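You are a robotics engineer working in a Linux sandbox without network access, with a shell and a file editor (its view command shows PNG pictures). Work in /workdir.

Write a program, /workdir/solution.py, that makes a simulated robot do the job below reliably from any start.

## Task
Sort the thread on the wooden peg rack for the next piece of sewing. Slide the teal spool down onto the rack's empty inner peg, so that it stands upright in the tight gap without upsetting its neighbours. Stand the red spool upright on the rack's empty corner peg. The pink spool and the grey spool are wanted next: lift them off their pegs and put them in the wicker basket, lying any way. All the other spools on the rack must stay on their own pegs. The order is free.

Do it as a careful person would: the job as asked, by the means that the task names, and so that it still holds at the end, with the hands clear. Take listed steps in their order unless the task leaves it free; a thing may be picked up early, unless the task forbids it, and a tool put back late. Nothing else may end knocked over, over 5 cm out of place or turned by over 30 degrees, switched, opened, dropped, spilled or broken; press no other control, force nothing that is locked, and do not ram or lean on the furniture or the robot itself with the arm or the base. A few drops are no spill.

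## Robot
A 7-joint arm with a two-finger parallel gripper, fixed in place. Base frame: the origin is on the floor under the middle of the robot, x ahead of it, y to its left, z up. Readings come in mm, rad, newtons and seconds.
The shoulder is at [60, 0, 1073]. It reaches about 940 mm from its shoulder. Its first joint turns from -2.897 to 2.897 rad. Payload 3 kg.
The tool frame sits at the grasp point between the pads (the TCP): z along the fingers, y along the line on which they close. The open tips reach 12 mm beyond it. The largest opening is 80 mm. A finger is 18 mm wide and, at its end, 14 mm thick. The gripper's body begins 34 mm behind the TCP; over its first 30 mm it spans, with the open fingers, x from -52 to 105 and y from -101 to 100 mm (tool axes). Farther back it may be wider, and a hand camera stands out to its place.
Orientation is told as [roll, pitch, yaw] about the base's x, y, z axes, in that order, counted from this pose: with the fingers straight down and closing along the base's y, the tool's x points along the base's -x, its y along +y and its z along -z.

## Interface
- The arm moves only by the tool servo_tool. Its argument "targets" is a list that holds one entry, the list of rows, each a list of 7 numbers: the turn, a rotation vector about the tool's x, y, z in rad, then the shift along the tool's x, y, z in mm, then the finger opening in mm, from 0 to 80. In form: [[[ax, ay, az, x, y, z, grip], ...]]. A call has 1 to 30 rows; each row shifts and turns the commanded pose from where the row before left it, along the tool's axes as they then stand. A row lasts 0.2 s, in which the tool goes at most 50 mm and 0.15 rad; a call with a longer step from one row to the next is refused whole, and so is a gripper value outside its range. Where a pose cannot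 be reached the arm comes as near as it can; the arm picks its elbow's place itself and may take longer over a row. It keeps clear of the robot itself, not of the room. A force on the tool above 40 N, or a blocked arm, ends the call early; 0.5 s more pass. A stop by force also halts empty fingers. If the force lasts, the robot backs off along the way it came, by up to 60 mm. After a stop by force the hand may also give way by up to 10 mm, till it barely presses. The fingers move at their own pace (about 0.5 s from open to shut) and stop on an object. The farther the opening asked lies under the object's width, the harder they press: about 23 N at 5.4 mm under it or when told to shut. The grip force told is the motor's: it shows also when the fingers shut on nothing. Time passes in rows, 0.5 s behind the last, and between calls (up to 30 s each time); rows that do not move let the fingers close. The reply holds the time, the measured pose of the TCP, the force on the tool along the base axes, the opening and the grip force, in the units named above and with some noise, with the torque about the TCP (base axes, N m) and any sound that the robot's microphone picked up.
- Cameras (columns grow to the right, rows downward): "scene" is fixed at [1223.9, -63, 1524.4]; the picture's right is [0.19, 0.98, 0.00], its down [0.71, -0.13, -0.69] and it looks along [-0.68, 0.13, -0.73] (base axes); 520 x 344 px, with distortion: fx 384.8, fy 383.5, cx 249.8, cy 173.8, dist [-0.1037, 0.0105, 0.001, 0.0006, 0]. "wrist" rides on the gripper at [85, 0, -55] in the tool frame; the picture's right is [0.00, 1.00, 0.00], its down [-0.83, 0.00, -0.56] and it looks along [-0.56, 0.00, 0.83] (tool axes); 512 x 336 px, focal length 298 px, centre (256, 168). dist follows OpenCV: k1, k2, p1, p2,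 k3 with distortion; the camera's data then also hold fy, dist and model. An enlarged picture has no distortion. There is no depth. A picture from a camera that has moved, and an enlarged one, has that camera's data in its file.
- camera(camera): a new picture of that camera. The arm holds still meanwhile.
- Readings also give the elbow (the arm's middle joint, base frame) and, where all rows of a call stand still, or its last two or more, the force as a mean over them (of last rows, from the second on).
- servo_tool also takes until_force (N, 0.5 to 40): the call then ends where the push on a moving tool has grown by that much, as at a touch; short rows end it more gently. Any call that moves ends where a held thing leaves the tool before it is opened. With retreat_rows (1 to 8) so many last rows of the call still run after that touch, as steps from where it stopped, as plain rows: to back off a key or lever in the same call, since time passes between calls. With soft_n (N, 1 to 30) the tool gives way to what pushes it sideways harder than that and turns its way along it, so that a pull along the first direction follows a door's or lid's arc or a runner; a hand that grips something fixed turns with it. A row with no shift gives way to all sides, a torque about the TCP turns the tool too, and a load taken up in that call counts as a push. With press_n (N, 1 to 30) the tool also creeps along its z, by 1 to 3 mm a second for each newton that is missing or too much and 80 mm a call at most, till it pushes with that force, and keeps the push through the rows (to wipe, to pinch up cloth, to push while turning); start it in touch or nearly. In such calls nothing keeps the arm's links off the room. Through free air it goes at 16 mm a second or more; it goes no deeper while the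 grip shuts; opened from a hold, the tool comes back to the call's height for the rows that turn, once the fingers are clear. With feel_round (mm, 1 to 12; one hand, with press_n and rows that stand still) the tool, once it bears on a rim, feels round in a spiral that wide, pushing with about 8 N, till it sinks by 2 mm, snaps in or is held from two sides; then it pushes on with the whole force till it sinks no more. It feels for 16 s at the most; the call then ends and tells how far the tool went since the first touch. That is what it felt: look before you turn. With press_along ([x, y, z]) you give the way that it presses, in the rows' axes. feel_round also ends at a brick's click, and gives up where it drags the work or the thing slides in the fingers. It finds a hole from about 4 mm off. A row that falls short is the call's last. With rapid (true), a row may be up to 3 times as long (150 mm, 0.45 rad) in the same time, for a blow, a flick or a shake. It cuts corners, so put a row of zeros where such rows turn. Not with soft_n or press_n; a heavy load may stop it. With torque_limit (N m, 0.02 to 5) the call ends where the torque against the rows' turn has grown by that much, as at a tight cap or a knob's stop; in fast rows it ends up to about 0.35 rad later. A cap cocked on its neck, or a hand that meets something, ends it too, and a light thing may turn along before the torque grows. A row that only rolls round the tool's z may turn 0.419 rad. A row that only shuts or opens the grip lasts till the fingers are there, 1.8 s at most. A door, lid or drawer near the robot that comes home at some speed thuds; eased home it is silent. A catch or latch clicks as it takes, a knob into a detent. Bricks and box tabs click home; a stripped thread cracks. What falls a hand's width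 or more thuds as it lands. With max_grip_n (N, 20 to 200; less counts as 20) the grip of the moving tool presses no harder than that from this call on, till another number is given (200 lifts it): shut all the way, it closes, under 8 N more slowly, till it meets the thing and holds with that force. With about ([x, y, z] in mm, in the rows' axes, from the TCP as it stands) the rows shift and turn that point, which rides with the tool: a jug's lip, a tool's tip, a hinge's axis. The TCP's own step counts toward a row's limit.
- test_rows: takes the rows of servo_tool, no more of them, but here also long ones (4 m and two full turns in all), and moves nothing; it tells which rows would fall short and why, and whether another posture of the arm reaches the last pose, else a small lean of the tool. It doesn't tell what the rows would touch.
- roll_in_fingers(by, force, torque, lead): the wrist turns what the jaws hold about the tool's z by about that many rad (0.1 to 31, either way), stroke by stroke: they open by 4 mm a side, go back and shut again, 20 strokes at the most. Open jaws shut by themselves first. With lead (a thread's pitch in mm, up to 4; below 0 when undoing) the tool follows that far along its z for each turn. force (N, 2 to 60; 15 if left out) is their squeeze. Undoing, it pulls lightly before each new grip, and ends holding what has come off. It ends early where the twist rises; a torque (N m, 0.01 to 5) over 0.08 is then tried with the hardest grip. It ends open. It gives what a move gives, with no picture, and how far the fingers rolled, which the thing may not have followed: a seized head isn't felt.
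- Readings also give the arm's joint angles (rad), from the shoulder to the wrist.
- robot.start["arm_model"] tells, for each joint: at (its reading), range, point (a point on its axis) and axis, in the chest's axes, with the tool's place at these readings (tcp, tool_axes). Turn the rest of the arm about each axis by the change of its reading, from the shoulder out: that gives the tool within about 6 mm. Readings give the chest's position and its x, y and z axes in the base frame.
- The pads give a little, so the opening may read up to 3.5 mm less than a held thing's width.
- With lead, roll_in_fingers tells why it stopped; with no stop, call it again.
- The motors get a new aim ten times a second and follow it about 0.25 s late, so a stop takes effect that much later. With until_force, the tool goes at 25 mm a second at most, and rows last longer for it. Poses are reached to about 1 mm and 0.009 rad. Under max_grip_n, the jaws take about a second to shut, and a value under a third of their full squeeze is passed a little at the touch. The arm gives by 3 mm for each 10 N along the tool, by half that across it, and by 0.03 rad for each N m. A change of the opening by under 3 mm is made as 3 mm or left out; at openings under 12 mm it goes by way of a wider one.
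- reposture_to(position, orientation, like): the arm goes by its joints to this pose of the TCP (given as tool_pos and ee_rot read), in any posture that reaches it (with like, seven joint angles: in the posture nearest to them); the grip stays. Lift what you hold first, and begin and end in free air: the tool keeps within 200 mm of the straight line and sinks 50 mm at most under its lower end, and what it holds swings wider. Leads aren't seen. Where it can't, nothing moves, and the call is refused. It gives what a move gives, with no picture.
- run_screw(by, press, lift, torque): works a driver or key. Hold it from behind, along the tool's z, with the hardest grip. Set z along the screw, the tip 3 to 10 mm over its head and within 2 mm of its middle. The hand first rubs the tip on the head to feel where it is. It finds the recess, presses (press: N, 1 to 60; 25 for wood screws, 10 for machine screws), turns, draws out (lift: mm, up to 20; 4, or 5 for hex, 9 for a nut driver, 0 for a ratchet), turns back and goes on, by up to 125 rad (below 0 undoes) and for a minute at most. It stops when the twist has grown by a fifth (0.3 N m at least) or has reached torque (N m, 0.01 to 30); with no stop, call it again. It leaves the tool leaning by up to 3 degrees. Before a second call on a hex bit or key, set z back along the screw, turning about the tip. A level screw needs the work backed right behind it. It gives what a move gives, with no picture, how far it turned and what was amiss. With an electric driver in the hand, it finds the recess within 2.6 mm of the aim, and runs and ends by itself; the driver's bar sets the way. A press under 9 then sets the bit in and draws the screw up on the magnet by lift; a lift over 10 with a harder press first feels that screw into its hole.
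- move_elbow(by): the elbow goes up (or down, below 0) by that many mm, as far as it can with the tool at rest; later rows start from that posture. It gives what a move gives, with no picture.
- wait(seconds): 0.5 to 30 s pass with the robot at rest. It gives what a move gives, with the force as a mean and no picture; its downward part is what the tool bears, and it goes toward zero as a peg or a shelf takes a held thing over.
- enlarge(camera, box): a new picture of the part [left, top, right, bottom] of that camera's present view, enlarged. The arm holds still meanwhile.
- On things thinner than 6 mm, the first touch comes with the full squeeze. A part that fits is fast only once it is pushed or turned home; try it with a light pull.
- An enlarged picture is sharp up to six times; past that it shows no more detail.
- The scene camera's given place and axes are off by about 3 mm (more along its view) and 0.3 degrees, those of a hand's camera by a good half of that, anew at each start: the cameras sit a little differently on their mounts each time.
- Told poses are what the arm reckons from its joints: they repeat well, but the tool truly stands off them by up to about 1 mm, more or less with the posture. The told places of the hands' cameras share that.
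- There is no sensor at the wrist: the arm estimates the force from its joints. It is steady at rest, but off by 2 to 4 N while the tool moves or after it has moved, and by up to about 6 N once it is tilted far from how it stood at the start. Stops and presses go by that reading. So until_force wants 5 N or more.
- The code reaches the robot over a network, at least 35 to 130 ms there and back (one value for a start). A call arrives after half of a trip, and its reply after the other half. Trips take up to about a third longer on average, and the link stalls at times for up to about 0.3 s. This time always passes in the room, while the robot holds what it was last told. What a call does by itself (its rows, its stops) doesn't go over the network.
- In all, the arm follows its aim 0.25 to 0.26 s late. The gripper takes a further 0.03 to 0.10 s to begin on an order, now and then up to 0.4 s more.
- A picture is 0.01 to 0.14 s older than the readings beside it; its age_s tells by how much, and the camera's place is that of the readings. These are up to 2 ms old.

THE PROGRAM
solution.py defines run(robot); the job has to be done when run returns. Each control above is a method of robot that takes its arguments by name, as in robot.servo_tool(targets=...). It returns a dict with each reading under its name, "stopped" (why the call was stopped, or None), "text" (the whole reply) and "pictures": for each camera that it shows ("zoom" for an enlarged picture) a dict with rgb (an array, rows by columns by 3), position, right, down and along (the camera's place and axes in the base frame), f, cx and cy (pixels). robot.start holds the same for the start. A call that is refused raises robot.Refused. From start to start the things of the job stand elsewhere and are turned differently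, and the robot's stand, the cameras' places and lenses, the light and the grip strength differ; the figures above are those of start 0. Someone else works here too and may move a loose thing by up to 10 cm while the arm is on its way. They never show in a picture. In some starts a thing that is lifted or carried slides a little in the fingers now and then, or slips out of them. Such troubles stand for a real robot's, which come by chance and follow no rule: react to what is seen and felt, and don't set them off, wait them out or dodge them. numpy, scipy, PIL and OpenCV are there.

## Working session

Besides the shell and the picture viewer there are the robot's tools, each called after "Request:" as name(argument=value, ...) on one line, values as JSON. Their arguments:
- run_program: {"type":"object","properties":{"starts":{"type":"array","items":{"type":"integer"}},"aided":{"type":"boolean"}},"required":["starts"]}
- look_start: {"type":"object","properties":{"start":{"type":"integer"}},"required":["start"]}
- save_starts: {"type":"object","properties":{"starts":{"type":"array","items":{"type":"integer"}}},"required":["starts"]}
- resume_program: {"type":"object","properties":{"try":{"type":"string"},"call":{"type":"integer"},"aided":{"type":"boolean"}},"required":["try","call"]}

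Start 0 reads:
t: 0.0
tool_pos: [441.0, -46.1, 1118.2]
ee_rot: [0.0, 0.0, 0.0]
force: [0.0, 0.0, 0.0]
torque: [0.0, 0.0, 0.0]
grip_width: 80.0
grip_force: 0.2
joint angles: [-0.094, -0.543, -0.023, 2.482, -0.012, 1.203, -0.11]
elbow: [-32.0, 6.9, 1385.9]
chest position: [-0.0, -0.1, 1073.1]
chest axes: [[1.0, 0.0004, 0.0], [-0.0004, 1.0, 0.0], [0.0, 0.0, 1.0]]
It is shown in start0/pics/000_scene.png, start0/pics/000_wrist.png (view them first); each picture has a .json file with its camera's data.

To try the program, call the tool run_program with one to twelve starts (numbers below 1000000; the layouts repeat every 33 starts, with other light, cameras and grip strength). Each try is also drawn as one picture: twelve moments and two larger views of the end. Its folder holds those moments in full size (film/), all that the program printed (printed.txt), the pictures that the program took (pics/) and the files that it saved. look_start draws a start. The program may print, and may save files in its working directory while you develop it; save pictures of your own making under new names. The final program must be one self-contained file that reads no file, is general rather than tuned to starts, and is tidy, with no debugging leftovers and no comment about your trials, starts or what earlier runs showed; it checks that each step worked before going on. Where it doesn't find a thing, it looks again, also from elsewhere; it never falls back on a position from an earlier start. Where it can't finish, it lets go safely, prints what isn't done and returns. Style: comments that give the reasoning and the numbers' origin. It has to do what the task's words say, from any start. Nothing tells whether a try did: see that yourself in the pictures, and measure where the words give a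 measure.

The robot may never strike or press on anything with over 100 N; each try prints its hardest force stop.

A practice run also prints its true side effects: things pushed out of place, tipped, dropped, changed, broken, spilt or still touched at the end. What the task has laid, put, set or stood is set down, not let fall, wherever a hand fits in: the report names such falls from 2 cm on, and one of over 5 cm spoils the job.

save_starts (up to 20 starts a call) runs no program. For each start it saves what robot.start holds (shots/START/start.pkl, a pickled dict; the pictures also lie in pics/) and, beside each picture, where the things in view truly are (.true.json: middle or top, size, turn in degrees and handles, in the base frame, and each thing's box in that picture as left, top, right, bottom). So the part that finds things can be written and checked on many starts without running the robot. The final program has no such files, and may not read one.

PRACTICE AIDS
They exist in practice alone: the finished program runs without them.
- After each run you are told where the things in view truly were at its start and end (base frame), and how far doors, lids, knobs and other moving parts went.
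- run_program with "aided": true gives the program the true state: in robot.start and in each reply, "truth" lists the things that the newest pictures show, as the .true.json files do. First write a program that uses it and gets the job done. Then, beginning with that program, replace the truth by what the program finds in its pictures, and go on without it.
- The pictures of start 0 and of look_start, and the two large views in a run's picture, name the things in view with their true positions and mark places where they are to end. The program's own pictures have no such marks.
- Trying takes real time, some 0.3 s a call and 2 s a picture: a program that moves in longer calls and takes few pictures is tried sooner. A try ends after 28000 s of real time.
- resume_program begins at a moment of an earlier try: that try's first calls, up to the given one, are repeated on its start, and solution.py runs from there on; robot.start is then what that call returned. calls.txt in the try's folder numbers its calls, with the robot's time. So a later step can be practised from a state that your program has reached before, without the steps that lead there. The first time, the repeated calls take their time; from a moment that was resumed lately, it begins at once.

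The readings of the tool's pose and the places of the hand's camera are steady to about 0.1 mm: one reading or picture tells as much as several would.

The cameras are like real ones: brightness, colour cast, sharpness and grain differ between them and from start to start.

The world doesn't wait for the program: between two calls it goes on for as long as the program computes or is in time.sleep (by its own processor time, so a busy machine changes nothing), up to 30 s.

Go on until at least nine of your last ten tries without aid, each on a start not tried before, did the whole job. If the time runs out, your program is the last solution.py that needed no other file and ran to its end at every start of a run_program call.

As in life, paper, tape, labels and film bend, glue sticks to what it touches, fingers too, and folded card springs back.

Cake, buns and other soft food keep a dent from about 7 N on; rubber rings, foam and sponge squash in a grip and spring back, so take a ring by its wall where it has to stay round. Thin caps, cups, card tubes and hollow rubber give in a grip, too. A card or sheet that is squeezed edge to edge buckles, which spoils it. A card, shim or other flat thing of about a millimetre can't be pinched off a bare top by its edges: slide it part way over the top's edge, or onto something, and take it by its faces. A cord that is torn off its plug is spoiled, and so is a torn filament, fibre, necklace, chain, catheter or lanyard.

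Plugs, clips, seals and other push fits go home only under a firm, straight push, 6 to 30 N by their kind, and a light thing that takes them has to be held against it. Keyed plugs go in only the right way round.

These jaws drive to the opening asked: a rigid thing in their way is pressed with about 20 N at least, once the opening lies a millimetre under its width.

```bash
cd /workdir; ls -laR . | head -50; cat start0/pics/*.json; nproc; free -g; python3 -c "import cv2, numpy, scipy; print(cv2.__version__, numpy.__version__, scipy.__version__)"
```

```text
.:
total 16
drwxr-xr-x  4 agent agent 4096 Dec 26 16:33 .
drwxr-xr-x 22 root  root  4096 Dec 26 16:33 ..
drwxr-xr-x  2 agent agent 4096 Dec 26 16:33 pics
drwxr-xr-x  3 agent agent 4096 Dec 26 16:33 start0

./pics:
total 8
drwxr-xr-x 2 agent agent 4096 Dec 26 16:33 .
drwxr-xr-x 4 agent agent 4096 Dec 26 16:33 ..

./start0:
total 12
drwxr-xr-x 3 agent agent 4096 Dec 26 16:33 .
drwxr-xr-x 4 agent agent 4096 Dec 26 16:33 ..
drwxr-xr-x 2 agent agent 4096 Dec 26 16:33 pics

./start0/pics:
total 468
drwxr-xr-x 2 agent agent   4096 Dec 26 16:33 .
drwxr-xr-x 3 agent agent   4096 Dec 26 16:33 ..
-rw-r--r-- 1 agent agent    273 Jan  1  1970 000_scene.json
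-rw-r--r-- 1 agent agent 247234 Jan  1  1970 000_scene.png
-rw-r--r-- 1 agent agent    195 Jan  1  1970 000_wrist.json
-rw-r--r-- 1 agent agent 210689 Jan  1  1970 000_wrist.png
{"position": [1223.9, -63.0, 1524.4], "right": [0.1851, 0.9827, 0.0], "down": [0.7127, -0.1342, -0.6885], "along": [-0.6766, 0.1274, -0.7252], "f": 384.8, "cx": 249.8, "cy": 173.8, "fy": 383.5, "dist": [-0.1037, 0.0105, 0.001, 0.0006, 0], "model": "radial", "age_s": 0.095}{"position": [356.4, -44.6, 1173.1], "right": [-0.0008, 1.0, -0.0013], "down": [0.8261, 0.0013, 0.5635], "along": [0.5635, -0.0006, -0.8261], "f": 297.9, "cx": 256.0, "cy": 168.0, "age_s": 0.093}2
               total        used        free      shared  buff/cache   available
Mem:               3           0           3           0           0           3
Swap:              0           0           0
4.12.0 2.3.5 1.16.1
```

View /workdir/start0/pics/000_scene.png

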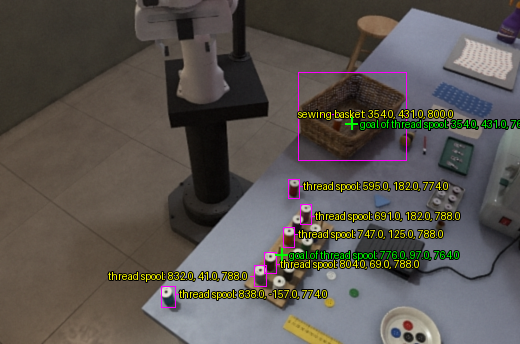

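View /workdir/start0/pics/000_wrist.png

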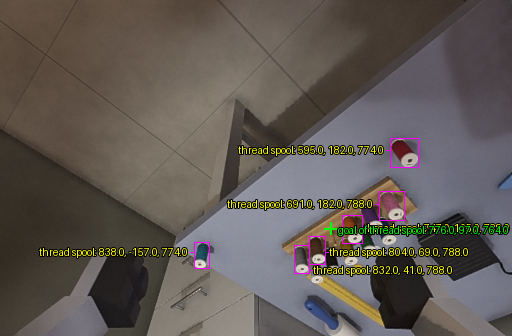

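Request:
save_starts(starts=[0,1,2,3,4,5,6,7,8,9,10,11,12,13,14,15,16,17,18,19])

```text
shots/0: start.pkl, pics/000_scene.true.json, pics/000_wrist.true.json
shots/1: start.pkl, pics/000_scene.true.json, pics/000_wrist.true.json
shots/2: start.pkl, pics/000_scene.true.json, pics/000_wrist.true.json
shots/3: start.pkl, pics/000_scene.true.json, pics/000_wrist.true.json
shots/4: start.pkl, pics/000_scene.true.json, pics/000_wrist.true.json
shots/5: start.pkl, pics/000_scene.true.json, pics/000_wrist.true.json
shots/6: start.pkl, pics/000_scene.true.json, pics/000_wrist.true.json
shots/7: start.pkl, pics/000_scene.true.json, pics/000_wrist.true.json
shots/8: start.pkl, pics/000_scene.true.json, pics/000_wrist.true.json
shots/9: start.pkl, pics/000_scene.true.json, pics/000_wrist.true.json
shots/10: start.pkl, pics/000_scene.true.json, pics/000_wrist.true.json
shots/11: start.pkl, pics/000_scene.true.json, pics/000_wrist.true.json
shots/12: start.pkl, pics/000_scene.true.json, pics/000_wrist.true.json
shots/13: start.pkl, pics/000_scene.true.json, pics/000_wrist.true.json
shots/14: start.pkl, pics/000_scene.true.json, pics/000_wrist.true.json
shots/15: start.pkl, pics/000_scene.true.json, pics/000_wrist.true.json
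shots/16: start.pkl, pics/000_scene.true.json, pics/000_wrist.true.json
shots/17: start.pkl, pics/000_scene.true.json, pics/000_wrist.true.json
shots/18: start.pkl, pics/000_scene.true.json, pics/000_wrist.true.json
shots/19: start.pkl, pics/000_scene.true.json, pics/000_wrist.true.json
```

Request:
look_start(start=1)

```text
t: 0.0
tool_pos: [333.5, 357.1, 1163.0]
ee_rot: [0.0, 0.0, 0.0]
force: [0.0, 0.0, 0.0]
torque: [0.0, 0.0, 0.0]
grip_width: 80.1
grip_force: 0.0
joint angles: [0.883, -0.347, 0.03, 2.203, 0.01, 1.286, 0.908]
elbow: [39.0, -22.1, 1398.1]
chest position: [0.1, 0.2, 1073.0]
chest axes: [[1.0, 0.0004, 0.0], [-0.0004, 1.0, 0.0], [0.0, 0.0, 1.0]]
pictures: runs/002_start1/pics/000_scene.png, runs/002_start1/pics/000_wrist.png
```

```bash
cd /workdir; ls -R shots/0; cat shots/0/pics/000_scene.true.json; echo; cat shots/0/pics/000_wrist.true.json; python3 -c "
import pickle
d=pickle.load(open('shots/0/start.pkl','rb'))
for k,v in d.items():
    if k=='pictures':
        for c,p in v.items():
            print(c,{kk:(vv if kk!='rgb' else vv.shape) for kk,vv in p.items()})
    else: print(k,v)
"
```

```text
shots/0:
pics
start.pkl

shots/0/pics:
000_scene.json
000_scene.png
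000_scene.true.json
000_wrist.json
000_wrist.png
000_wrist.true.json
{"time_s": 0.0, "things": [{"name": "thread spool", "centre": [838.0, -157.0, 774.0], "size": [24.0, 24.0, 48.0], "yaw": -85.0, "tilt": 0, "foot_top_z": [750.0, 798.0], "box": [161, 286, 175, 307]}, {"name": "front free rack peg", "top": [776.0, 97.0, 764.0], "size": [28.0, 28.0], "yaw": -45.0}, {"name": "thread spool", "centre": [595.0, 182.0, 774.0], "size": [24.0, 24.0, 48.0], "yaw": 101.0, "tilt": 0, "foot_top_z": [750.0, 798.0], "box": [288, 179, 299, 198]}, {"name": "thread spool", "centre": [691.0, 182.0, 788.0], "size": [24.0, 24.0, 48.0], "yaw": -165.0, "tilt": 0, "foot_top_z": [764.0, 812.0], "box": [300, 204, 311, 224]}, {"name": "sewing basket", "centre": [354.0, 431.0, 800.0], "size": [320.0, 210.0, 100.0], "yaw": 123.0, "tilt": 0, "foot_top_z": [750.0, 850.0], "box": [298, 72, 406, 160]}, {"name": "thread spool", "centre": [832.0, 41.0, 788.0], "size": [24.0, 24.0, 48.0], "yaw": 35.0, "tilt": 0, "foot_top_z": [764.0, 812.0], "box": [254, 265, 266, 286]}, {"name": "thread spool", "centre": [747.0, 125.0, 788.0], "size": [24.0, 24.0, 48.0], "yaw": -85.0, "tilt": 0, "foot_top_z": [764.0, 812.0], "box": [283, 227, 294, 247]}, {"name": "thread spool", "centre": [804.0, 69.0, 788.0], "size": [24.0, 24.0, 48.0], "yaw": -5.0, "tilt": 0, "foot_top_z": [764.0, 812.0], "box": [264, 252, 276, 273]}]}
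{"time_s": 0.0, "things": [{"name": "thread spool", "centre": [838.0, -157.0, 774.0], "size": [24.0, 24.0, 48.0], "yaw": -85.0, "tilt": 0, "foot_top_z": [750.0, 798.0], "box": [194, 242, 209, 268]}, {"name": "front free rack peg", "top": [776.0, 97.0, 764.0], "size": [28.0, 28.0], "yaw": -45.0}, {"name": "thread spool", "centre": [595.0, 182.0, 774.0], "size": [24.0, 24.0, 48.0], "yaw": 101.0, "tilt": 0, "foot_top_z": [750.0, 798.0], "box": [390, 138, 418, 167]}, {"name": "thread spool", "centre": [691.0, 182.0, 788.0], "size": [24.0, 24.0, 48.0], "yaw": -165.0, "tilt": 0, "foot_top_z": [764.0, 812.0], "box": [379, 191, 404, 220]}, {"name": "sewing basket", "centre": [354.0, 431.0, 800.0], "size": [320.0, 210.0, 100.0], "yaw": 123.0, "tilt": 0, "foot_top_z": [750.0, 850.0]}, {"name": "thread spool", "centre": [832.0, 41.0, 788.0], "size": [24.0, 24.0, 48.0], "yaw": 35.0, "tilt": 0, "foot_top_z": [764.0, 812.0], "box": [294, 245, 309, 273]}, {"name": "thread spool", "centre": [747.0, 125.0, 788.0], "size": [24.0, 24.0, 48.0], "yaw": -85.0, "tilt": 0, "foot_top_z": [764.0, 812.0], "box": [342, 215, 362, 243]}, {"name": "thread spool", "centre": [804.0, 69.0, 788.0], "size": [24.0, 24.0, 48.0], "yaw": -5.0, "tilt": 0, "foot_top_z": [764.0, 812.0], "box": [309, 236, 325, 264]}]}stopped None
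text t: 0.0
tool_pos: [441.0, -46.1, 1118.2]
ee_rot: [0.0, 0.0, 0.0]
force: [0.0, 0.0, 0.0]
torque: [0.0, 0.0, 0.0]
grip_width: 80.0
grip_force: 0.2
joint angles: [-0.094, -0.543, -0.023, 2.482, -0.012, 1.203, -0.11]
elbow: [-32.0, 6.9, 1385.9]
chest position: [-0.0, -0.1, 1073.1]
chest axes: [[1.0, 0.0004, 0.0], [-0.0004, 1.0, 0.0], [0.0, 0.0, 1.0]]
t 0.0
tool_pos [441.0, -46.1, 1118.2]
ee_rot [0.0, 0.0, 0.0]
force [0.0, 0.0, 0.0]
torque [0.0, 0.0, 0.0]
grip_width 80.0
grip_force 0.2
joint angles [-0.094, -0.543, -0.023, 2.482, -0.012, 1.203, -0.11]
elbow [-32.0, 6.9, 1385.9]
chest position [-0.0, -0.1, 1073.1]
chest axes [[1.0, 0.0004, 0.0], [-0.0004, 1.0, 0.0], [0.0, 0.0, 1.0]]
scene {'position': array([1223.9,  -63. , 1524.4]), 'right': array([0.1851, 0.9827, 0.    ]), 'down': array([ 0.7127, -0.1342, -0.6885]), 'along': array([-0.6766,  0.1274, -0.7252]), 'f': 384.8, 'cx': 249.8, 'cy': 173.8, 'fy': 383.5, 'dist': array([-0.1037,  0.0105,  0.001 ,  0.0006,  0.    ]), 'model': 'radial', 'age_s': 0.095, 'rgb': (344, 520, 3)}
wrist {'position': array([ 356.4,  -44.6, 1173.1]), 'right': array([-8.0e-04,  1.0e+00, -1.3e-03]), 'down': array([0.8261, 0.0013, 0.5635]), 'along': array([ 5.635e-01, -6.000e-04, -8.261e-01]), 'f': 297.9, 'cx': 256.0, 'cy': 168.0, 'age_s': 0.093, 'rgb': (336, 512, 3)}
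arm_model {'at': [-0.09425, -0.5428, -0.02251, 2.48133, -0.01292, 1.20218, -0.10908], 'range': [[-2.86234, 2.86234], [-1.72788, 1.72788], [-2.86234, 2.86234], [0.10472, 3.03687], [-2.86234, 2.86234], [-0.57596, 3.12414], [-3.64774, 2.07694]], 'point': [[60.0, 0.0, 0.0], [60.0, 0.0, 0.0], [-102.5, 15.4, 270.6], [-32.4, 6.9, 313.2], [353.2, -36.4, 252.1], [353.2, -36.4, 252.1], [440.7, -46.0, 145.1]], 'axis': [[0.0, 0.0, 1.0], [0.0942, 0.9956, 0.0], [-0.5143, 0.0486, 0.8562], [0.1133, 0.9935, 0.0116], [0.9276, -0.1016, -0.3596], [0.1086, 0.9941, -0.0005], [0.0007, -0.0006, -1.0]], 'slides': [False, False, False, False, False, False, False], 'tcp': [440.8, -46.0, 45.1], 'tool_axes': [[-1.0, -0.0002, -0.0007], [-0.0002, 1.0, -0.0006], [0.0007, -0.0006, -1.0]]}
```

Request:
save_starts(starts=[20,21,22,23,24,25,26,27,28,29,30,31,32])

```text
shots/20: start.pkl, pics/000_scene.true.json, pics/000_wrist.true.json
shots/21: start.pkl, pics/000_scene.true.json, pics/000_wrist.true.json
shots/22: start.pkl, pics/000_scene.true.json, pics/000_wrist.true.json
shots/23: start.pkl, pics/000_scene.true.json, pics/000_wrist.true.json
shots/24: start.pkl, pics/000_scene.true.json, pics/000_wrist.true.json
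shots/25: start.pkl, pics/000_scene.true.json, pics/000_wrist.true.json
shots/26: start.pkl, pics/000_scene.true.json, pics/000_wrist.true.json
shots/27: start.pkl, pics/000_scene.true.json, pics/000_wrist.true.json
shots/28: start.pkl, pics/000_scene.true.json, pics/000_wrist.true.json
shots/29: start.pkl, pics/000_scene.true.json, pics/000_wrist.true.json
shots/30: start.pkl, pics/000_scene.true.json, pics/000_wrist.true.json
shots/31: start.pkl, pics/000_scene.true.json, pics/000_wrist.true.json
shots/32: start.pkl, pics/000_scene.true.json, pics/000_wrist.true.json
```

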